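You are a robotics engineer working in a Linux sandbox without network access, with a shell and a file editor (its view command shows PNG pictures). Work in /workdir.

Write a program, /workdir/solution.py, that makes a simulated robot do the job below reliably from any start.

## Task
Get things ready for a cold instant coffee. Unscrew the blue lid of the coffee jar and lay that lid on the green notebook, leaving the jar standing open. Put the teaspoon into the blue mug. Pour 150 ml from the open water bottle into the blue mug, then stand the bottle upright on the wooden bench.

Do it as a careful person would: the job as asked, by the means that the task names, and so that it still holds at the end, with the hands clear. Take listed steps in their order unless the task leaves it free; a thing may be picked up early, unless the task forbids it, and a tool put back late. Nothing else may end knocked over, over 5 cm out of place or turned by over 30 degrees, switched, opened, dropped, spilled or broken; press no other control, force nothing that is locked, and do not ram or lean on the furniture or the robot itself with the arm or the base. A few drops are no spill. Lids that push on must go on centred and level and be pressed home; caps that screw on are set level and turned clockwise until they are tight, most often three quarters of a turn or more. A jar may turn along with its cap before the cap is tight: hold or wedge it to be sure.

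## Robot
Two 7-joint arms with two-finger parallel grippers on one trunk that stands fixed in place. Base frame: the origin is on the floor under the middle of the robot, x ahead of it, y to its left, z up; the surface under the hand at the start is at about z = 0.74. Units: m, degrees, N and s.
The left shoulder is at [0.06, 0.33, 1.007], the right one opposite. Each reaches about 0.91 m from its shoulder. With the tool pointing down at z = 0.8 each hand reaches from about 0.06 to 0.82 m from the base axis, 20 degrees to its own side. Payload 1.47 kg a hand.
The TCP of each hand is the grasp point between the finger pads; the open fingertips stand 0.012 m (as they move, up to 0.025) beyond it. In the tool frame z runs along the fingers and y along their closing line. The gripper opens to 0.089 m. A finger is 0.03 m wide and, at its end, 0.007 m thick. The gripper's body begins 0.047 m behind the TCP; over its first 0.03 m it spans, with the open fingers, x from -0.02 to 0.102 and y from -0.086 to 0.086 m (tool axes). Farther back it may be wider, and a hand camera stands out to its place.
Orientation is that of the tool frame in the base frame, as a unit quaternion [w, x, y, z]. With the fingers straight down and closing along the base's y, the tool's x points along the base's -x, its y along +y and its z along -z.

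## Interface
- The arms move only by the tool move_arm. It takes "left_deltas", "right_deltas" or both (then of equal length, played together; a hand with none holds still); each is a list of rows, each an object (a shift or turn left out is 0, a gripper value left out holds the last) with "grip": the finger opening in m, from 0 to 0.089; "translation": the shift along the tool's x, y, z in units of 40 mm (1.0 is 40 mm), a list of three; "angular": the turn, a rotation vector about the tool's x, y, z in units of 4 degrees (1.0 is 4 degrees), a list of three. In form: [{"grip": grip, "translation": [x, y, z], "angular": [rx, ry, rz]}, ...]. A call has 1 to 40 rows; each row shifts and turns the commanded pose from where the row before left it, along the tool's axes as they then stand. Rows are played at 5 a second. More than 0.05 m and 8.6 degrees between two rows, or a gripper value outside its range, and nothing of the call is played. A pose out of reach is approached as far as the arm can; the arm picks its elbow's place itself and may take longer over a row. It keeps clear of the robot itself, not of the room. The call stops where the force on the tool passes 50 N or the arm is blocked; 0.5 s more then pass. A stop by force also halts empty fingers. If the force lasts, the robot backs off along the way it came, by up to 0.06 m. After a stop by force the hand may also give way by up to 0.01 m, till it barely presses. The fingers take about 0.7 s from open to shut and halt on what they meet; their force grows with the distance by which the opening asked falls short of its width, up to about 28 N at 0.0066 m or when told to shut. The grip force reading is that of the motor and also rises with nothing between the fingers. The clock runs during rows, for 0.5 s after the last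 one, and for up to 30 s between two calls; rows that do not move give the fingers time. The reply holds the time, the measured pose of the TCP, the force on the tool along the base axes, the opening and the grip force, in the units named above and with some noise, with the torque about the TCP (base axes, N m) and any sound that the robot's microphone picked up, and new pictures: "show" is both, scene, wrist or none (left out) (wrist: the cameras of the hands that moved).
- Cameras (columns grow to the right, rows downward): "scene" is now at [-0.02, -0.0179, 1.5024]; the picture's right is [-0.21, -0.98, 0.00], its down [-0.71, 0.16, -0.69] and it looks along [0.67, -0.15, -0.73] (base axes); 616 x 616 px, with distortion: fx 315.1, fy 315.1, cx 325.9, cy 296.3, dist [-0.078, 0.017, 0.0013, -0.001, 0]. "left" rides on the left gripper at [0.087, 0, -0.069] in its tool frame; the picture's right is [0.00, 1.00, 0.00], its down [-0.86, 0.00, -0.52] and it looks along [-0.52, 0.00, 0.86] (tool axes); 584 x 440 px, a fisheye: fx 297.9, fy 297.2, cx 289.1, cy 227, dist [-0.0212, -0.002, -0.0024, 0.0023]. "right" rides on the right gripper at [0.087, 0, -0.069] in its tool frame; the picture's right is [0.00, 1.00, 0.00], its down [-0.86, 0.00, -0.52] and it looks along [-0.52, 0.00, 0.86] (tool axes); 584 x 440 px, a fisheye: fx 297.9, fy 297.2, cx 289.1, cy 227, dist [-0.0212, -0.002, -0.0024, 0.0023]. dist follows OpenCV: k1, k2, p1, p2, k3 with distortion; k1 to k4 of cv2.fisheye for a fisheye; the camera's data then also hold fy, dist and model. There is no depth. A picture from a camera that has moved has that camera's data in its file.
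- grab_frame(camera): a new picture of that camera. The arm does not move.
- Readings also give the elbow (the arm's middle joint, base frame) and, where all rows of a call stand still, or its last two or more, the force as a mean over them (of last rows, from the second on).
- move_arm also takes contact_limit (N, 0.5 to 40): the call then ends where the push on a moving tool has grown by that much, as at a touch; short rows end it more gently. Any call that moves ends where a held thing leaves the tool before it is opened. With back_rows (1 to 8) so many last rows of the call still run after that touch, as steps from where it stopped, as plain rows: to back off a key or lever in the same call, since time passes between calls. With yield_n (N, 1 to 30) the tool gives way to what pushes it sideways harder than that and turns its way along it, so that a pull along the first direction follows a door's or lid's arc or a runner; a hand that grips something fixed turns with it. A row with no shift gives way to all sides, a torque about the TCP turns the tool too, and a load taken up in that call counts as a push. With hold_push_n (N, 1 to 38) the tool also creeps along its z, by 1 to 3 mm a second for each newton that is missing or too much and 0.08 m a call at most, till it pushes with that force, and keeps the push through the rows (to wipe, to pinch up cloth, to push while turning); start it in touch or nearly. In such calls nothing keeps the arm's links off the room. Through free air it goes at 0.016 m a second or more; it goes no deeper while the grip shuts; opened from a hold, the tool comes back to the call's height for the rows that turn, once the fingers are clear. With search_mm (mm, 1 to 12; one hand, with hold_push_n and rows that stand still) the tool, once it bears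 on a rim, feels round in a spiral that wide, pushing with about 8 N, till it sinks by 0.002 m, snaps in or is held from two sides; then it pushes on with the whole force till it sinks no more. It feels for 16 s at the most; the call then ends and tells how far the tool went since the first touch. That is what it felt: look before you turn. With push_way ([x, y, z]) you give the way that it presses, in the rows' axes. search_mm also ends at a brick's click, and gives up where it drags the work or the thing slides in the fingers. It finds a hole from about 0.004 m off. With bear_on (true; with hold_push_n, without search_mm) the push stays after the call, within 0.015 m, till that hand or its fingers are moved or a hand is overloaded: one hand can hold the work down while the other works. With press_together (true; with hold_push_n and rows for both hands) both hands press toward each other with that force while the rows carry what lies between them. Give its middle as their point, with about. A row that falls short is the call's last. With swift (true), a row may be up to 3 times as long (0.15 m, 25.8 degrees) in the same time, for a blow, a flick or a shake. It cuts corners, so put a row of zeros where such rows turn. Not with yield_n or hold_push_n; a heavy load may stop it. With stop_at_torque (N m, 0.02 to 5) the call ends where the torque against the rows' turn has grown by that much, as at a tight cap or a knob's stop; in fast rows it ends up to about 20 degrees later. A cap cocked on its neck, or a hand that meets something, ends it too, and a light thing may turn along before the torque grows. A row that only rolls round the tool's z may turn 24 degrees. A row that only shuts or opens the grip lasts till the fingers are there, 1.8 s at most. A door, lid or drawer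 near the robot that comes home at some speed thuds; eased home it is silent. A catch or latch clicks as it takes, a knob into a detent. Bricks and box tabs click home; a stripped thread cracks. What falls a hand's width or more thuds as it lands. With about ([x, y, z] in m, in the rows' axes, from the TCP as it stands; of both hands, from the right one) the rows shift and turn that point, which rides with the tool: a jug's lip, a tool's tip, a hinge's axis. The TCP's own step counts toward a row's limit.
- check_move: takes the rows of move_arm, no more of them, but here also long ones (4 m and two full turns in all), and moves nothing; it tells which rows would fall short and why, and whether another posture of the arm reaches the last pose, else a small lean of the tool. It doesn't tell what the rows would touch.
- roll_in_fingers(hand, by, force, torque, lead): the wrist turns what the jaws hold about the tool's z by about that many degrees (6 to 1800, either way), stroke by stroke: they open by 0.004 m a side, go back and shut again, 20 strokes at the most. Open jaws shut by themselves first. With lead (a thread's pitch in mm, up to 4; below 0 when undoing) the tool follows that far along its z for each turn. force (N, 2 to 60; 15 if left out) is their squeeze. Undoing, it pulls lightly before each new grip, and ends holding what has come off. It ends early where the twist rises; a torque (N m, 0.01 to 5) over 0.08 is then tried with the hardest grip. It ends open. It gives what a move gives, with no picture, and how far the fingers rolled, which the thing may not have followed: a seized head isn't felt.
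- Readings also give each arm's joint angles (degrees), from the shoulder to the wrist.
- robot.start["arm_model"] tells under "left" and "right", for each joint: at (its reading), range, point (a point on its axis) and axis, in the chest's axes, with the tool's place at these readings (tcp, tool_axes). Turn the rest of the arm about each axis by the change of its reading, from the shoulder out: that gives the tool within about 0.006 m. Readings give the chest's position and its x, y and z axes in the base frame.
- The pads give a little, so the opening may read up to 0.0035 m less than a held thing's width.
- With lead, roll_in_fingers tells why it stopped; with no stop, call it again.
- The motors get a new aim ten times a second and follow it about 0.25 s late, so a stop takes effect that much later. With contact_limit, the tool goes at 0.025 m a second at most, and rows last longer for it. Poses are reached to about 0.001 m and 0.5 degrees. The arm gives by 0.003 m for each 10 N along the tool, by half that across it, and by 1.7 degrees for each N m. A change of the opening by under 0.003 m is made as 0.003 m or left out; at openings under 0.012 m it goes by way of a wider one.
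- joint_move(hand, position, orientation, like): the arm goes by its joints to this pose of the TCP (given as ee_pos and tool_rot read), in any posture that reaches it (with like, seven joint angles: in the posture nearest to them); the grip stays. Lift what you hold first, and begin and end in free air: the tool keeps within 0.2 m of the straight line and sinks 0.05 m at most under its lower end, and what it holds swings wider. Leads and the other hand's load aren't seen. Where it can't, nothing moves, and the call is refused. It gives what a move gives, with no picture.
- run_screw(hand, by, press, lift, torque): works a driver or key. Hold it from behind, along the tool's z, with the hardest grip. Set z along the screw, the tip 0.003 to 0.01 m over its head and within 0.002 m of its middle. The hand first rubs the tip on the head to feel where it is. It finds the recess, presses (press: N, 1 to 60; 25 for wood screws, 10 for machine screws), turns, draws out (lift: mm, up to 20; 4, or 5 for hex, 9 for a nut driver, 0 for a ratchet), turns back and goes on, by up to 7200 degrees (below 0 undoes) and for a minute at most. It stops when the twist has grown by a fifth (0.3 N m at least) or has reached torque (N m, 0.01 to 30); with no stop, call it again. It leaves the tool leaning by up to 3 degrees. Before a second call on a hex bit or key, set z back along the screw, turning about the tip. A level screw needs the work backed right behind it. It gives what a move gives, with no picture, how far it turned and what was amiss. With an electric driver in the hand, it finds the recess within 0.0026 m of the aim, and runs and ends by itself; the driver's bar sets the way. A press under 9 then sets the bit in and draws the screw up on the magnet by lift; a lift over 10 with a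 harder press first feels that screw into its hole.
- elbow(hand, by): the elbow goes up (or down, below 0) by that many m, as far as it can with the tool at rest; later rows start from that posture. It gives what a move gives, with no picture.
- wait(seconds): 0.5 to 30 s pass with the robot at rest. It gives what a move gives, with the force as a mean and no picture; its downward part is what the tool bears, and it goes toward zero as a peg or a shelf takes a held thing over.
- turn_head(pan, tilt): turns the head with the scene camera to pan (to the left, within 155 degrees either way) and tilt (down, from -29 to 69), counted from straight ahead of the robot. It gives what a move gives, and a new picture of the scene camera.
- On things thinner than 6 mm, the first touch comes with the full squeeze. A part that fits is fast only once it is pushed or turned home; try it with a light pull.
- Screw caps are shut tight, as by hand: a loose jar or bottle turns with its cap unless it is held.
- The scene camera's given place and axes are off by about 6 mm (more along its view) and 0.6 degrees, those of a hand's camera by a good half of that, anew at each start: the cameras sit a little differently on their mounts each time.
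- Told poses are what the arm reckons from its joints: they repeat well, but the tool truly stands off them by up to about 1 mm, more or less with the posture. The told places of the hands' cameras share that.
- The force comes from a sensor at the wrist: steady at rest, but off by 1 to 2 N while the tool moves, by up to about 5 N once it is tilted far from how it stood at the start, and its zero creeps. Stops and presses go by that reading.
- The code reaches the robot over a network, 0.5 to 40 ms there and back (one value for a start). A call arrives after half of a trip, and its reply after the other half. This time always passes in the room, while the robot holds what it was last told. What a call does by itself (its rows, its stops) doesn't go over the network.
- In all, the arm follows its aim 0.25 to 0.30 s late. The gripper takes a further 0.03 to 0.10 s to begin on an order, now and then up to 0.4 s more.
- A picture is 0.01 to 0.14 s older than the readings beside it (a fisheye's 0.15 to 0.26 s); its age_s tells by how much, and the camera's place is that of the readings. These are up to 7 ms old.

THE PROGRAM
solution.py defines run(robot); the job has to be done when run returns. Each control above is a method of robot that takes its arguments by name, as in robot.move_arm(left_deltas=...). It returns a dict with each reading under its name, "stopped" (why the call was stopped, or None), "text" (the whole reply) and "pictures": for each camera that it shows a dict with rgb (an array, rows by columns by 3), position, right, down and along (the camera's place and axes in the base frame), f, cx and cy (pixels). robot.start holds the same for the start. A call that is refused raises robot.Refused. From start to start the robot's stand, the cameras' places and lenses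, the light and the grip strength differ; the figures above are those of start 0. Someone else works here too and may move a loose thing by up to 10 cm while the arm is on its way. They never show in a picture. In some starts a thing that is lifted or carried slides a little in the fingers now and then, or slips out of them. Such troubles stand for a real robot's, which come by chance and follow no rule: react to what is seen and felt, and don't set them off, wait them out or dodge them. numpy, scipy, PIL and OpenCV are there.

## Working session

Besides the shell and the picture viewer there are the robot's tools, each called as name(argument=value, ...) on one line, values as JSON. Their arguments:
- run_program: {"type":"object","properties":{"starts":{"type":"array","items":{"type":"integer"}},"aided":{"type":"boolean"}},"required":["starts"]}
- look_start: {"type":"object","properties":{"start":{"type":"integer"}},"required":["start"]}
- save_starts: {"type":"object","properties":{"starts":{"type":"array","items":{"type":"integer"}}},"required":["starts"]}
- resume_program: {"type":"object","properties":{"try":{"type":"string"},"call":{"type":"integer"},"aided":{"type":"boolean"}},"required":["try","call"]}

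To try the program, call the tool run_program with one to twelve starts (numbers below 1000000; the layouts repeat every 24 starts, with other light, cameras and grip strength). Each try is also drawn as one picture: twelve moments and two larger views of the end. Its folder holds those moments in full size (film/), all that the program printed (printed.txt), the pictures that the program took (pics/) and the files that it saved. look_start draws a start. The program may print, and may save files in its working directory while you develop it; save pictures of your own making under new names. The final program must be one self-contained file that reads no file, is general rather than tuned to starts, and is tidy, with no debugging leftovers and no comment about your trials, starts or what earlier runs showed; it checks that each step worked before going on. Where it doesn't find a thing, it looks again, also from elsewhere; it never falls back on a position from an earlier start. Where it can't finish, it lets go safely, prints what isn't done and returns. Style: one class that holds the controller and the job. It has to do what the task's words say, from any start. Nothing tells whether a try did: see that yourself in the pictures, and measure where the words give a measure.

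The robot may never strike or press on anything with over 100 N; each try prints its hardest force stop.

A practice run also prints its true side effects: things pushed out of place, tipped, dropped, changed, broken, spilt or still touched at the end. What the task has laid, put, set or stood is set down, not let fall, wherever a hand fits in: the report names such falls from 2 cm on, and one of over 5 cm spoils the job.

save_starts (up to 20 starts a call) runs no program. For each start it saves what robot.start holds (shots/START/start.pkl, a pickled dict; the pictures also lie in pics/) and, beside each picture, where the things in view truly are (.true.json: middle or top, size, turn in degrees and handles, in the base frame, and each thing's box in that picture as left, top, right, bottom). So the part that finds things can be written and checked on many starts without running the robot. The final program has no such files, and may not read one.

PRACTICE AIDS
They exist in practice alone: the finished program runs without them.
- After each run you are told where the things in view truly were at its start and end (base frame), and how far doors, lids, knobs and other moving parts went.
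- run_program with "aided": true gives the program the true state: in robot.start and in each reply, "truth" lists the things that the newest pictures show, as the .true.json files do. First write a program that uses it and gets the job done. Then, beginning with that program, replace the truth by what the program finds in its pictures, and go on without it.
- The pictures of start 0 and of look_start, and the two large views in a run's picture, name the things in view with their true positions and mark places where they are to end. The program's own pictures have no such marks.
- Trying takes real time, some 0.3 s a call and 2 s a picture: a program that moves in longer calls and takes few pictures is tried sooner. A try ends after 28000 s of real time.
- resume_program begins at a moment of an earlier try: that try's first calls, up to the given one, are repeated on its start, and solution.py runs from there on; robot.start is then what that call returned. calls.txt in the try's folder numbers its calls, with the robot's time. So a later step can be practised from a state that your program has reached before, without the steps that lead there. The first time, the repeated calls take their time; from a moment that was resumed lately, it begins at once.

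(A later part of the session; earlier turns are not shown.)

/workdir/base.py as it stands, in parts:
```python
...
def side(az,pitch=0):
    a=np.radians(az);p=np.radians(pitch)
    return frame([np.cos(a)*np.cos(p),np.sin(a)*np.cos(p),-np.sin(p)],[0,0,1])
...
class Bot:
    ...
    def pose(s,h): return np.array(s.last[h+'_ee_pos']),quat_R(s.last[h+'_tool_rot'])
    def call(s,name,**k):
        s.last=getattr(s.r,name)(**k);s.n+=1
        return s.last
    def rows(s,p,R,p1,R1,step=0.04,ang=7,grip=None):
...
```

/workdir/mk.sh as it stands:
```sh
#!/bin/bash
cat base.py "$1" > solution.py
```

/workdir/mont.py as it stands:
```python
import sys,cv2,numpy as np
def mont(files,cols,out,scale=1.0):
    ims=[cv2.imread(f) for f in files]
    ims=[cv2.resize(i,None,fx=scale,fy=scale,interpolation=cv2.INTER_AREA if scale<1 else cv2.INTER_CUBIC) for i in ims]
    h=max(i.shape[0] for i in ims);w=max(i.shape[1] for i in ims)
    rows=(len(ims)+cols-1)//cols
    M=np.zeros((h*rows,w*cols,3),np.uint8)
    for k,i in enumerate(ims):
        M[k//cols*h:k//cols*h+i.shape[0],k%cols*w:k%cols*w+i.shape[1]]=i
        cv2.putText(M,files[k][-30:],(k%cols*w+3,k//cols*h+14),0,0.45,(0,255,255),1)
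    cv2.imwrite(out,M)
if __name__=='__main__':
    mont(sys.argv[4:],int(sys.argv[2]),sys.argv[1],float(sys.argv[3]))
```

View /workdir/v/a.png

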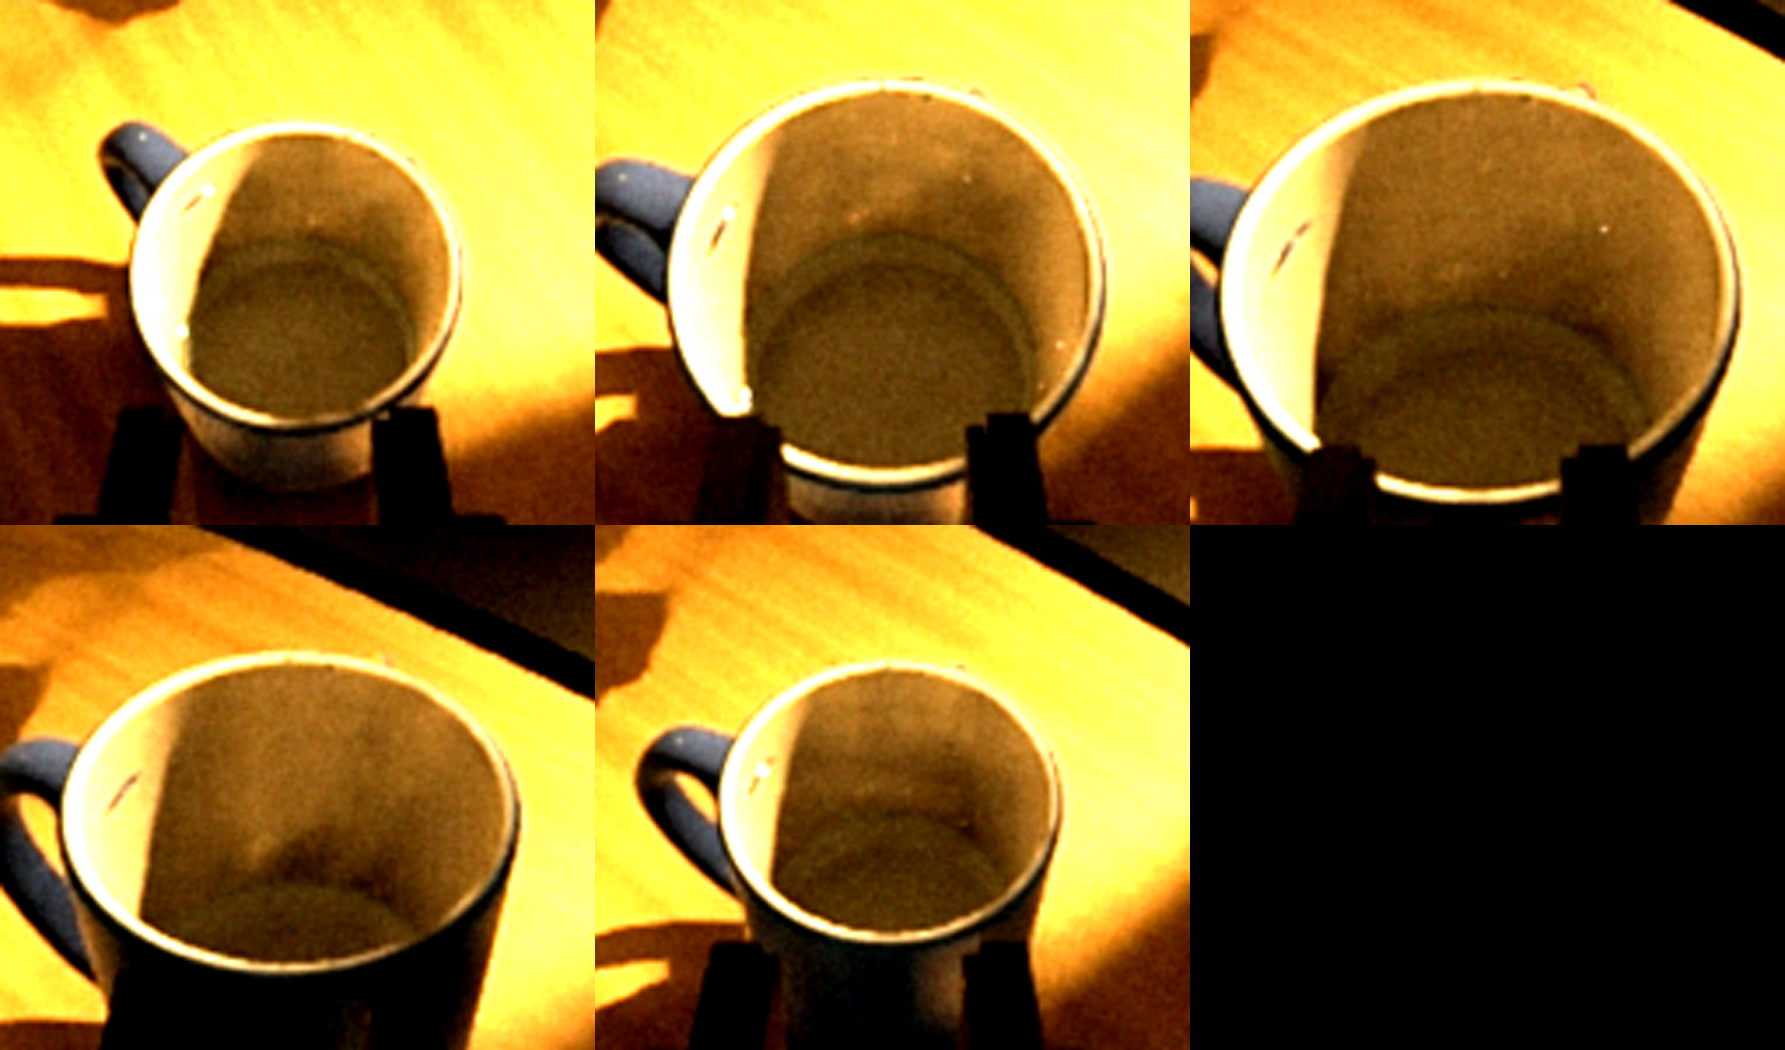

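```bash
cd /workdir; cat > e7.py <<'E'
def both(b,L,R,n=2):
    rl=b.rows(*b.pose('left'),np.array(L[0],float),L[1],0.035,6);rr=b.rows(*b.pose('right'),np.array(R[0],float),R[1],0.035,6)
    m=max(len(rl),len(rr))+n
    r=b.call('move_arm',left_deltas=rl+[{}]*(m-len(rl)),right_deltas=rr+[{}]*(m-len(rr)),show='wrist')
    print(r['stopped'],r['left_joint angles'],r['right_joint angles'],np.array(r['left_ee_pos'])-L[0],np.array(r['right_ee_pos'])-R[0])
def run(robot):
    b=Bot(robot)
    both(b,([0.46,0.22,1.03],side(-150,75)),([0.47,-0.2,1.03],side(150,75)))
    both(b,([0.48,0.24,1.02],side(-90,65)),([0.50,-0.24,1.02],side(90,65)))
    both(b,([0.42,0.22,1.02],side(-60,60)),([0.42,-0.24,1.02],side(50,55)))
    both(b,([0.40,0.22,1.0],side(-90,35)),([0.46,-0.24,1.0],side(90,35)))
E
./mk.sh e7.py
```

```text
(no output)
```

run_program(starts=[0,1,2,4,9,13])

```text
start 0: the program ran to its end; ended at 10 s after 4 calls; force stops 0; side effects: none; picture: runs/010_start0/film.png
truly, at the start (base frame, m): coffee jar middle [0.34, -0.03, 0.821], turned -90.0 degrees; teaspoon middle [0.33, 0.15, 0.747], turned -90.0 degrees; mug middle [0.35, -0.218, 0.787], turned -90.0 degrees; water bottle middle [0.54, -0.05, 0.846], turned -90.0 degrees; work bench top [0.735, 0.17, 0.74], turned -90.0 degrees; lid middle [0.34, -0.03, 0.893], turned -90.0 degrees; half-built keyboard middle [0.525, 0.24, 0.75], turned -87.0 degrees; letter keycap middle [0.521, 0.311, 0.768], turned -90.0 degrees; letter keycap middle [0.52, 0.33, 0.768], turned -90.0 degrees; letter keycap middle [0.54, 0.317, 0.768], turned -90.0 degrees; letter keycap middle [0.519, 0.349, 0.768], turned -90.0 degrees; letter keycap middle [0.539, 0.336, 0.768], turned -90.0 degrees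; letter keycap middle [0.538, 0.355, 0.768], turned -90.0 degrees; red key switch middle [0.642, 0.185, 0.749], turned -96.0 degrees; red key switch middle [0.648, 0.153, 0.749], turned -85.0 degrees; notebook middle [0.58, -0.23, 0.747], turned -90.0 degrees
truly, at the end (base frame, m): coffee jar middle [0.34, -0.03, 0.821], turned -90.0 degrees; teaspoon middle [0.33, 0.15, 0.747], turned -90.0 degrees; mug middle [0.35, -0.218, 0.787], turned -90.0 degrees; water bottle middle [0.54, -0.05, 0.846], turned -90.0 degrees; work bench top [0.735, 0.17, 0.74], turned -90.0 degrees; lid middle [0.34, -0.03, 0.893], turned -90.0 degrees; alt key socket middle [0.49, 0.19, 0.747], slid to -0.0 (shut 0.0, open 0.0); fn key socket middle [0.491, 0.172, 0.747], slid to -0.0 (shut 0.0, open 0.0); comma key socket middle [0.508, 0.206, 0.747], slid to -0.0 (shut 0.0, open 0.0); ctrl key socket middle [0.492, 0.153, 0.747], slid to -0.0 (shut 0.0, open 0.0); dot key socket middle [0.509, 0.187, 0.747], slid to -0.0 (shut 0.0, open 0.0); letter keycap middle [0.521, 0.311, 0.768], turned -90.0 degrees; notebook middle [0.58, -0.23, 0.747], turned -90.0 degrees; slash key socket middle [0.51, 0.168, 0.747], slid to -0.0 (shut 0.0, open 0.0); left key socket middle [0.493, 0.134, 0.747], slid to -0.0 (shut 0.0, open 0.0); half-built keyboard middle [0.525, 0.24, 0.75], turned -87.0 degrees
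truly, parts that move: alt key socket slides from 0 (shut) to 0 (open) mm: -0 at the start, -0 to -0 on the way, -0 at the end; comma key socket slides from 0 (shut) to 0 (open) mm: -0 at the start, -0 to -0 on the way, -0 at the end; fn key socket slides from 0 (shut) to 0 (open) mm: -0 at the start, -0 to -0 on the way, -0 at the end; dot key socket slides from 0 (shut) to 0 (open) mm: -0 at the start, -0 to -0 on the way, -0 at the end; letter l key socket slides from 0 (shut) to 0 (open) mm: -0 at the start, -0 to -0 on the way, -0 at the end; slash key socket slides from 0 (shut) to 0 (open) mm: -0 at the start, -0 to -0 on the way, -0 at the end; ctrl key socket slides from 0 (shut) to 0 (open) mm: -0 at the start, -0 to -0 on the way, -0 at the end; left key socket slides from 0 (shut) to 0 (open) mm: -0 at the start, -0 to -0 on the way, -0 at the end
None [29.8, -3.2, -19.3, 108.8, 8.5, 85.8, -140.9] [58.6, -0.7, -46.3, 106.1, 9.6, 85.5, -139.5] [-0.0003  0.0003 -0.0004] [ 0.0004  0.0003 -0.0004]
None [22.5, -11.4, -21.2, 122.6, 22.8, 68.8, -96.9] [52.8, -10.6, -49.4, 118.8, 18.0, 67.8, -92.9] [0.0002 0.     0.0006] [-0.0004  0.0004  0.0003]
None [16.3, -34.7, -9.5, 147.1, 23.5, 50.6, -64.9] [29.1, -44.0, -23.6, 154.3, 10.0, 40.6, -48.2] [ 0.0001  0.0002 -0.0006] [-0.0007 -0.0002 -0.0008]
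None [34.6, -26.8, -42.6, 143.9, 40.6, 67.4, -113.6] [72.4, -38.9, -75.3, 133.5, 21.1, 59.0, -100.1] [-0.0002  0.      0.0005] [0.0013 0.     0.0003]

start 1: the program ran to its end; ended at 10 s after 4 calls; force stops 0; side effects: none; picture: runs/010_start1/film.png
truly, at the start (base frame, m): coffee jar middle [0.34, 0.07, 0.821], turned -90.0 degrees; teaspoon middle [0.33, 0.25, 0.747], turned -90.0 degrees; mug middle [0.35, -0.118, 0.787], turned -90.0 degrees; water bottle middle [0.54, 0.05, 0.846], turned -90.0 degrees; work bench top [0.735, 0.27, 0.74], turned -90.0 degrees; lid middle [0.34, 0.07, 0.893], turned -90.0 degrees; notebook middle [0.58, -0.13, 0.747], turned -90.0 degrees
truly, at the end (base frame, m): coffee jar middle [0.34, 0.07, 0.821], turned -90.0 degrees; teaspoon middle [0.33, 0.25, 0.747], turned -90.0 degrees; mug middle [0.35, -0.118, 0.787], turned -90.0 degrees; water bottle middle [0.54, 0.05, 0.846], turned -90.0 degrees; work bench top [0.735, 0.27, 0.74], turned -90.0 degrees; lid middle [0.34, 0.07, 0.893], turned -90.0 degrees; left key socket middle [0.493, 0.234, 0.747], slid to -0.0 (shut 0.0, open 0.0); down key socket middle [0.494, 0.215, 0.747], slid to -0.0 (shut 0.0, open 0.0); ctrl key socket middle [0.492, 0.253, 0.747], slid to -0.0 (shut 0.0, open 0.0); right key socket middle [0.495, 0.196, 0.747], slid to -0.0 (shut 0.0, open 0.0); fn key socket middle [0.491, 0.272, 0.747], slid to -0.0 (shut 0.0, open 0.0); up key socket middle [0.513, 0.216, 0.747], slid to -0.0 (shut 0.0, open 0.0); shift key socket middle [0.511, 0.242, 0.747], slid to -0.0 (shut 0.0, open 0.0); alt key socket middle [0.49, 0.29, 0.747], slid to -0.0 (shut 0.0, open 0.0); end key socket middle [0.514, 0.197, 0.747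], slid to -0.0 (shut 0.0, open 0.0); slash key socket middle [0.51, 0.268, 0.747], slid to -0.0 (shut 0.0, open 0.0)
truly, parts that move: down key socket slides from 0 (shut) to 0 (open) mm: -0 at the start, -0 to -0 on the way, -0 at the end; left key socket slides from 0 (shut) to 0 (open) mm: -0 at the start, -0 to -0 on the way, -0 at the end; right key socket slides from 0 (shut) to 0 (open) mm: -0 at the start, -0 to -0 on the way, -0 at the end; ctrl key socket slides from 0 (shut) to 0 (open) mm: -0 at the start, -0 to -0 on the way, -0 at the end; up key socket slides from 0 (shut) to 0 (open) mm: -0 at the start, -0 to -0 on the way, -0 at the end; shift key socket slides from 0 (shut) to 0 (open) mm: -0 at the start, -0 to -0 on the way, -0 at the end; end key socket slides from 0 (shut) to 0 (open) mm: -0 at the start, -0 to -0 on the way, -0 at the end; fn key socket slides from 0 (shut) to 0 (open) mm: -0 at the start, -0 to -0 on the way, -0 at the end
None [67.1, -5.4, -55.0, 108.8, 5.8, 85.5, -138.5] [25.5, -0.7, -13.4, 106.3, 9.9, 85.4, -139.6] [0.     0.0006 0.0004] [ 0.0001 -0.0001 -0.0002]
None [55.9, -17.8, -50.1, 123.4, 11.9, 65.6, -87.8] [18.3, -6.6, -17.7, 118.0, 24.4, 70.2, -98.1] [-0.0003 -0.0009 -0.0004] [ 0.0003 -0.0001  0.0001]
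None [37.6, -39.2, -28.0, 147.6, 6.4, 47.5, -51.4] [10.1, -40.2, -6.4, 153.2, 29.1, 44.8, -62.5] [0.0005 0.0004 0.0001] [-0.0001  0.0002 -0.0005]
None [60.1, -48.6, -63.2, 146.2, 15.5, 55.7, -93.3] [31.0, -8.6, -43.3, 130.3, 49.1, 77.0, -122.3] [-0.0004  0.0005 -0.0001] [ 0.0001 -0.0002  0.0007]

start 2: the program ran to its end; ended at 10 s after 4 calls; force stops 0; side effects: none; picture: runs/010_start2/film.png
truly, at the start (base frame, m): coffee jar middle [0.34, 0.02, 0.821], turned -90.0 degrees; teaspoon middle [0.33, 0.2, 0.747], turned -90.0 degrees; mug middle [0.35, -0.168, 0.787], turned -90.0 degrees; water bottle middle [0.54, 0.0, 0.846], turned -90.0 degrees; work bench top [0.735, 0.22, 0.74], turned -90.0 degrees; lid middle [0.34, 0.02, 0.893], turned -90.0 degrees; half-built keyboard middle [0.525, 0.29, 0.75], turned -87.0 degrees; letter keycap middle [0.521, 0.361, 0.768], turned -90.0 degrees; letter keycap middle [0.52, 0.38, 0.768], turned -90.0 degrees; letter keycap middle [0.54, 0.367, 0.768], turned -90.0 degrees
truly, at the end (base frame, m): coffee jar middle [0.34, 0.02, 0.821], turned -90.0 degrees; teaspoon middle [0.33, 0.2, 0.747], turned -90.0 degrees; mug middle [0.35, -0.168, 0.787], turned -90.0 degrees; water bottle middle [0.54, 0.0, 0.846], turned -90.0 degrees; work bench top [0.735, 0.22, 0.74], turned -90.0 degrees; lid middle [0.34, 0.02, 0.893], turned -90.0 degrees; fn key socket middle [0.491, 0.222, 0.747], slid to -0.0 (shut 0.0, open 0.0); alt key socket middle [0.49, 0.241, 0.747], slid to -0.0 (shut 0.0, open 0.0); ctrl key socket middle [0.492, 0.203, 0.747], slid to -0.0 (shut 0.0, open 0.0); left key socket middle [0.493, 0.184, 0.747], slid to -0.0 (shut 0.0, open 0.0); down key socket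 middle [0.494, 0.165, 0.747], slid to -0.0 (shut 0.0, open 0.0); slash key socket middle [0.51, 0.218, 0.747], slid to -0.0 (shut 0.0, open 0.0); dot key socket middle [0.509, 0.237, 0.747], slid to -0.0 (shut 0.0, open 0.0); comma key socket middle [0.508, 0.256, 0.747], slid to -0.0 (shut 0.0, open 0.0); shift key socket middle [0.511, 0.192, 0.747], slid to -0.0 (shut 0.0, open 0.0); right key socket middle [0.495, 0.146, 0.747], slid to -0.0 (shut 0.0, open 0.0)
truly, parts that move: fn key socket slides from 0 (shut) to 0 (open) mm: -0 at the start, -0 to -0 on the way, -0 at the end; alt key socket slides from 0 (shut) to 0 (open) mm: -0 at the start, -0 to -0 on the way, -0 at the end; ctrl key socket slides from 0 (shut) to 0 (open) mm: -0 at the start, -0 to -0 on the way, -0 at the end; left key socket slides from 0 (shut) to 0 (open) mm: -0 at the start, -0 to -0 on the way, -0 at the end; slash key socket slides from 0 (shut) to 0 (open) mm: -0 at the start, -0 to -0 on the way, -0 at the end; dot key socket slides from 0 (shut) to 0 (open) mm: -0 at the start, -0 to -0 on the way, -0 at the end; shift key socket slides from 0 (shut) to 0 (open) mm: -0 at the start, -0 to -0 on the way, -0 at the end; comma key socket slides from 0 (shut) to 0 (open) mm: -0 at the start, -0 to -0 on the way, -0 at the end
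None [54.2, -4.2, -42.8, 108.9, 6.9, 85.5, -139.3] [36.0, -0.5, -23.9, 105.9, 9.9, 85.9, -139.4] [ 0.0001  0.0004 -0.0003] [-0.0003  0.      0.0001]
None [44.2, -14.6, -40.6, 123.3, 17.1, 66.8, -92.2] [28.3, -7.5, -27.1, 118.5, 23.1, 69.1, -97.4] [-0.0003 -0.0001  0.    ] [ 0.0006  0.0001 -0.0002]
None [32.3, -37.7, -23.2, 147.6, 10.8, 47.9, -54.7] [17.9, -41.2, -13.4, 153.8, 22.5, 42.5, -57.7] [0.     0.0001 0.0001] [-0.0002  0.0005 -0.0005]
None [55.2, -41.6, -59.4, 145.6, 24.0, 58.1, -100.2] [50.4, -13.8, -60.5, 131.0, 44.7, 72.7, -119.0] [0.0001 0.0001 0.    ] [-0.0002  0.0001  0.0002]

start 4: the program ran to its end; ended at 10 s after 4 calls; force stops 0; side effects: none; picture: runs/010_start4/film.png
truly, at the start (base frame, m): coffee jar middle [0.34, 0.07, 0.821], turned -90.0 degrees; teaspoon middle [0.33, 0.25, 0.747], turned -90.0 degrees; mug middle [0.35, -0.118, 0.787], turned -90.0 degrees; water bottle middle [0.54, 0.05, 0.846], turned -90.0 degrees; work bench top [0.735, 0.27, 0.74], turned -90.0 degrees; lid middle [0.34, 0.07, 0.893], turned -90.0 degrees; fn key socket middle [0.491, 0.272, 0.747], slid to -0.0 (shut 0.0, open 0.0); half-built keyboard middle [0.525, 0.34, 0.75], turned -87.0 degrees; letter keycap middle [0.521, 0.411, 0.768], turned -90.0 degrees; notebook middle [0.58, -0.13, 0.747], turned -90.0 degrees; letter keycap middle [0.54, 0.417, 0.768], turned -90.0 degrees; letter keycap middle [0.52, 0.43, 0.768], turned -90.0 degrees; letter keycap middle [0.539, 0.436, 0.768], turned -90.0 degrees; letter keycap middle [0.519, 0.449, 0.768], turned -90.0 degrees; red key switch middle [0.648, 0.253, 0.749], turned -85.0 degrees; red key switch middle [0.642, 0.285, 0.749], turned -96.0 degrees
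truly, at the end (base frame, m): coffee jar middle [0.34, 0.07, 0.821], turned -90.0 degrees; teaspoon middle [0.33, 0.25, 0.747], turned -90.0 degrees; mug middle [0.35, -0.118, 0.787], turned -90.0 degrees; water bottle middle [0.54, 0.05, 0.846], turned -90.0 degrees; work bench top [0.735, 0.27, 0.74], turned -90.0 degrees; lid middle [0.34, 0.07, 0.893], turned -90.0 degrees; left key socket middle [0.493, 0.234, 0.747], slid to -0.0 (shut 0.0, open 0.0); down key socket middle [0.494, 0.215, 0.747], slid to -0.0 (shut 0.0, open 0.0); ctrl key socket middle [0.492, 0.253, 0.747], slid to -0.0 (shut 0.0, open 0.0); right key socket middle [0.495, 0.196, 0.747], slid to -0.0 (shut 0.0, open 0.0); fn key socket middle [0.491, 0.272, 0.747], slid to -0.0 (shut 0.0, open 0.0); up key socket middle [0.512, 0.216, 0.747], slid to -0.0 (shut 0.0, open 0.0); shift key socket middle [0.511, 0.242, 0.747], slid to -0.0 (shut 0.0, open 0.0); alt key socket middle [0.49, 0.291, 0.747], slid to -0.0 (shut 0.0, open 0.0); end key socket middle [0.513, 0.197, 0.747], slid to -0.0 (shut 0.0, open 0.0); slash key socket middle [0.51, 0.268, 0.747], slid to -0.0 (shut 0.0, open 0.0)
truly, parts that move: fn key socket slides from 0 (shut) to 0 (open) mm: -0 at the start, -0 to -0 on the way, -0 at the end; down key socket slides from 0 (shut) to 0 (open) mm: -0 at the start, -0 to -0 on the way, -0 at the end; left key socket slides from 0 (shut) to 0 (open) mm: -0 at the start, -0 to -0 on the way, -0 at the end; right key socket slides from 0 (shut) to 0 (open) mm: -0 at the start, -0 to -0 on the way, -0 at the end; ctrl key socket slides from 0 (shut) to 0 (open) mm: -0 at the start, -0 to -0 on the way, -0 at the end; up key socket slides from 0 (shut) to 0 (open) mm: -0 at the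 start, -0 to -0 on the way, -0 at the end; shift key socket slides from 0 (shut) to 0 (open) mm: -0 at the start, -0 to -0 on the way, -0 at the end; end key socket slides from 0 (shut) to 0 (open) mm: -0 at the start, -0 to -0 on the way, -0 at the end
None [80.1, -8.3, -66.2, 109.0, 2.9, 85.0, -135.8] [8.0, -0.5, 4.0, 106.0, 10.0, 85.8, -139.8] [ 0.0002 -0.0001  0.0001] [ 0.0001 -0.0007  0.0001]
None [62.1, -20.6, -55.2, 123.5, 8.6, 65.2, -85.0] [1.4, -6.6, -1.6, 118.5, 26.4, 70.4, -99.8] [-0.0005 -0.0005  0.    ] [ 0.0001  0.0001 -0.0004]
None [40.7, -40.6, -30.6, 148.1, 2.8, 46.8, -48.7] [-2.4, -39.2, 3.9, 151.7, 38.3, 49.6, -69.8] [ 0.0002  0.0005 -0.0008] [0.0007 0.0005 0.0004]
None [62.9, -52.4, -65.1, 146.2, 10.6, 54.9, -89.0] [9.2, -6.9, -22.7, 130.5, 51.8, 79.0, -124.4] [-0.0001 -0.0002  0.0002] [ 0.     -0.0002 -0.0005]

start 9: the program ran to its end; ended at 10 s after 4 calls; force stops 0; side effects: none; picture: runs/010_start9/film.png
truly, at the start (base frame, m): coffee jar middle [0.34, -0.03, 0.821], turned -90.0 degrees; teaspoon middle [0.33, 0.15, 0.747], turned -90.0 degrees; mug middle [0.35, -0.218, 0.787], turned -90.0 degrees; water bottle middle [0.54, -0.05, 0.846], turned -90.0 degrees; work bench top [0.735, 0.17, 0.74], turned -90.0 degrees; lid middle [0.34, -0.03, 0.893], turned -90.0 degrees; fn key socket middle [0.491, 0.172, 0.747], slid to -0.0 (shut 0.0, open 0.0); alt key socket middle [0.49, 0.19, 0.747], slid to -0.0 (shut 0.0, open 0.0); left key socket middle [0.493, 0.134, 0.747], slid to -0.0 (shut 0.0, open 0.0); right key socket middle [0.495, 0.096, 0.747], slid to -0.0 (shut 0.0, open 0.0); quote key socket middle [0.529, 0.159, 0.747], slid to -0.0 (shut 0.0, open 0.0); letter l key socket middle [0.527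, 0.197, 0.747], slid to -0.0 (shut 0.0, open 0.0); half-built keyboard middle [0.525, 0.24, 0.75], turned -87.0 degrees; letter keycap middle [0.521, 0.311, 0.768], turned -90.0 degrees; letter keycap middle [0.54, 0.317, 0.768], turned -90.0 degrees; letter keycap middle [0.52, 0.33, 0.768], turned -90.0 degrees
truly, at the end (base frame, m): coffee jar middle [0.34, -0.03, 0.821], turned -90.0 degrees; teaspoon middle [0.33, 0.15, 0.747], turned -90.0 degrees; mug middle [0.35, -0.218, 0.787], turned -90.0 degrees; water bottle middle [0.54, -0.05, 0.846], turned -90.0 degrees; work bench top [0.735, 0.17, 0.74], turned -90.0 degrees; lid middle [0.34, -0.03, 0.893], turned -90.0 degrees; alt key socket middle [0.49, 0.19, 0.747], slid to -0.0 (shut 0.0, open 0.0); fn key socket middle [0.491, 0.172, 0.747], slid to -0.0 (shut 0.0, open 0.0); comma key socket middle [0.508, 0.206, 0.747], slid to -0.0 (shut 0.0, open 0.0); ctrl key socket middle [0.492, 0.153, 0.747], slid to -0.0 (shut 0.0, open 0.0); dot key socket middle [0.509, 0.187, 0.747], slid to -0.0 (shut 0.0, open 0.0); letter keycap middle [0.521, 0.311, 0.768], turned -90.0 degrees; slash key socket middle [0.51, 0.168, 0.747], slid to -0.0 (shut 0.0, open 0.0); notebook middle [0.58, -0.23, 0.747], turned -90.0 degrees; left key socket middle [0.493, 0.134, 0.747], slid to -0.0 (shut 0.0, open 0.0); half-built keyboard middle [0.525, 0.24, 0.75], turned -87.0 degrees
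truly, parts that move: fn key socket slides from 0 (shut) to 0 (open) mm: -0 at the start, -0 to -0 on the way, -0 at the end; alt key socket slides from 0 (shut) to 0 (open) mm: -0 at the start, -0 to -0 on the way, -0 at the end; left key socket slides from 0 (shut) to 0 (open) mm: -0 at the start, -0 to -0 on the way, -0 at the end; right key socket slides from 0 (shut) to 0 (open) mm: -0 at the start, -0 to -0 on the way, -0 at the end; quote key socket slides from 0 (shut) to 0 (open) mm: -0 at the start, -0 to -0 on the way, -0 at the end; letter l key socket slides from 0 (shut) to 0 (open) mm: -0 at the start, -0 to -0 on the way, -0 at the end; comma key socket slides from 0 (shut) to 0 (open) mm: -0 at the start, -0 to -0 on the way, -0 at the end; dot key socket slides from 0 (shut) to 0 (open) mm: -0 at the start, -0 to -0 on the way, -0 at the end
None [28.6, -3.0, -18.3, 108.7, 8.6, 85.8, -141.2] [47.5, -0.7, -35.2, 106.2, 9.5, 85.6, -139.3] [ 0.0006  0.0004 -0.0005] [-0.0004 -0.0003 -0.0003]
None [21.5, -11.6, -20.1, 122.9, 22.8, 68.6, -96.8] [39.1, -8.3, -37.2, 118.6, 21.5, 68.7, -95.8] [-0.0003 -0.0004  0.0005] [0.0003 0.0002 0.0002]
None [15.5, -34.3, -8.9, 146.6, 23.9, 51.3, -65.2] [24.5, -42.3, -19.6, 153.7, 16.1, 41.7, -53.3] [-0.0001  0.0001 -0.0003] [ 0.0001 -0.0005 -0.0001]
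None [33.5, -26.8, -41.7, 144.3, 41.3, 67.4, -114.5] [65.5, -27.5, -71.4, 133.0, 32.8, 63.6, -109.3] [-0.0004 -0.0002  0.0005] [-0.0001 -0.0003  0.0004]

start 13: the program ran to its end; ended at 10 s after 4 calls; force stops 0; side effects: none; picture: runs/010_start13/film.png
truly, at the start (base frame, m): coffee jar middle [0.34, 0.07, 0.821], turned -90.0 degrees; teaspoon middle [0.33, 0.25, 0.747], turned -90.0 degrees; mug middle [0.35, -0.118, 0.787], turned -90.0 degrees; water bottle middle [0.54, 0.05, 0.846], turned -90.0 degrees; work bench top [0.735, 0.27, 0.74], turned -90.0 degrees; lid middle [0.34, 0.07, 0.893], turned -90.0 degrees; down key socket middle [0.494, 0.215, 0.747], slid to -0.0 (shut 0.0, open 0.0); notebook middle [0.58, -0.13, 0.747], turned -90.0 degrees; half-built keyboard middle [0.525, 0.34, 0.75], turned -87.0 degrees; letter keycap middle [0.521, 0.411, 0.768], turned -90.0 degrees; letter keycap middle [0.54, 0.417, 0.768], turned -90.0 degrees; letter keycap middle [0.52, 0.43, 0.768], turned -90.0 degrees; letter keycap middle [0.539, 0.436, 0.768], turned -90.0 degrees; letter keycap middle [0.519, 0.449, 0.768], turned -90.0 degrees; lid middle [0.66, 0.09, 0.746], turned -90.0 degrees; letter keycap middle [0.538, 0.455, 0.768], turned -90.0 degrees
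truly, at the end (base frame, m): coffee jar middle [0.34, 0.07, 0.821], turned -90.0 degrees; teaspoon middle [0.33, 0.25, 0.747], turned -90.0 degrees; mug middle [0.35, -0.118, 0.787], turned -90.0 degrees; water bottle middle [0.54, 0.05, 0.846], turned -90.0 degrees; work bench top [0.735, 0.27, 0.74], turned -90.0 degrees; lid middle [0.34, 0.07, 0.893], turned -90.0 degrees; left key socket middle [0.493, 0.234, 0.747], slid to -0.0 (shut 0.0, open 0.0); down key socket middle [0.494, 0.215, 0.747], slid to -0.0 (shut 0.0, open 0.0); ctrl key socket middle [0.492, 0.253, 0.747], slid to -0.0 (shut 0.0, open 0.0); right key socket middle [0.495, 0.196, 0.747], slid to -0.0 (shut 0.0, open 0.0); fn key socket middle [0.491, 0.272, 0.747], slid to -0.0 (shut 0.0, open 0.0); up key socket middle [0.512, 0.216, 0.747], slid to -0.0 (shut 0.0, open 0.0); shift key socket middle [0.511, 0.242, 0.747], slid to -0.0 (shut 0.0, open 0.0); alt key socket middle [0.49, 0.291, 0.747], slid to -0.0 (shut 0.0, open 0.0); end key socket middle [0.513, 0.197, 0.747], slid to -0.0 (shut 0.0, open 0.0); slash key socket middle [0.51, 0.268, 0.747], slid to -0.0 (shut 0.0, open 0.0)
truly, parts that move: down key socket slides from 0 (shut) to 0 (open) mm: -0 at the start, -0 to -0 on the way, -0 at the end; left key socket slides from 0 (shut) to 0 (open) mm: -0 at the start, -0 to -0 on the way, -0 at the end; right key socket slides from 0 (shut) to 0 (open) mm: -0 at the start, -0 to -0 on the way, -0 at the end; ctrl key socket slides from 0 (shut) to 0 (open) mm: -0 at the start, -0 to -0 on the way, -0 at the end; up key socket slides from 0 (shut) to 0 (open) mm: -0 at the start, -0 to -0 on the way, -0 at the end; shift key socket slides from 0 (shut) to 0 (open) mm: -0 at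 the start, -0 to -0 on the way, -0 at the end; end key socket slides from 0 (shut) to 0 (open) mm: -0 at the start, -0 to -0 on the way, -0 at the end; fn key socket slides from 0 (shut) to 0 (open) mm: -0 at the start, -0 to -0 on the way, -0 at the end
None [51.0, -4.2, -39.9, 109.1, 7.4, 85.4, -139.8] [-5.5, -0.5, 17.5, 106.0, 10.0, 85.8, -140.0] [0.     0.0001 0.0002] [-0.0001  0.      0.0002]
None [41.6, -13.8, -38.2, 122.9, 17.6, 67.3, -92.6] [-11.7, -6.8, 10.8, 118.3, 27.8, 71.2, -100.5] [-0.0003  0.      0.0005] [-0.0002 -0.0003  0.0002]
None [30.9, -37.3, -22.2, 147.7, 12.5, 48.0, -56.3] [-14.7, -40.2, 13.5, 150.9, 46.2, 54.4, -75.6] [-0.0002  0.0002 -0.0006] [ 0.0006 -0.0005 -0.0006]
None [53.2, -39.9, -57.8, 145.7, 26.2, 58.6, -101.6] [-7.1, -6.2, -6.9, 130.0, 52.8, 80.6, -125.1] [0.0001 0.0002 0.    ] [-0.0001  0.0006  0.0003]
```

```bash
cd /workdir; ls runs; cat runs/*_start1/printed.txt; p=$(ls -d runs/*_start4)/pics; python3 mont.py v/a.png 4 0.8 $(ls $p/*_left.png | tail -n 4) $(ls $p/*_right.png | tail -n 4)
```

```text
004_start24
005_start2
006_start2
007_start2
008_start2
009_start2
010_start0
010_start1
010_start13
010_start2
010_start4
010_start9
None [67.1, -5.4, -55.0, 108.8, 5.8, 85.5, -138.5] [25.5, -0.7, -13.4, 106.3, 9.9, 85.4, -139.6] [0.     0.0006 0.0004] [ 0.0001 -0.0001 -0.0002]
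None [55.9, -17.8, -50.1, 123.4, 11.9, 65.6, -87.8] [18.3, -6.6, -17.7, 118.0, 24.4, 70.2, -98.1] [-0.0003 -0.0009 -0.0004] [ 0.0003 -0.0001  0.0001]
None [37.6, -39.2, -28.0, 147.6, 6.4, 47.5, -51.4] [10.1, -40.2, -6.4, 153.2, 29.1, 44.8, -62.5] [0.0005 0.0004 0.0001] [-0.0001  0.0002 -0.0005]
None [60.1, -48.6, -63.2, 146.2, 15.5, 55.7, -93.3] [31.0, -8.6, -43.3, 130.3, 49.1, 77.0, -122.3] [-0.0004  0.0005 -0.0001] [ 0.0001 -0.0002  0.0007]
```

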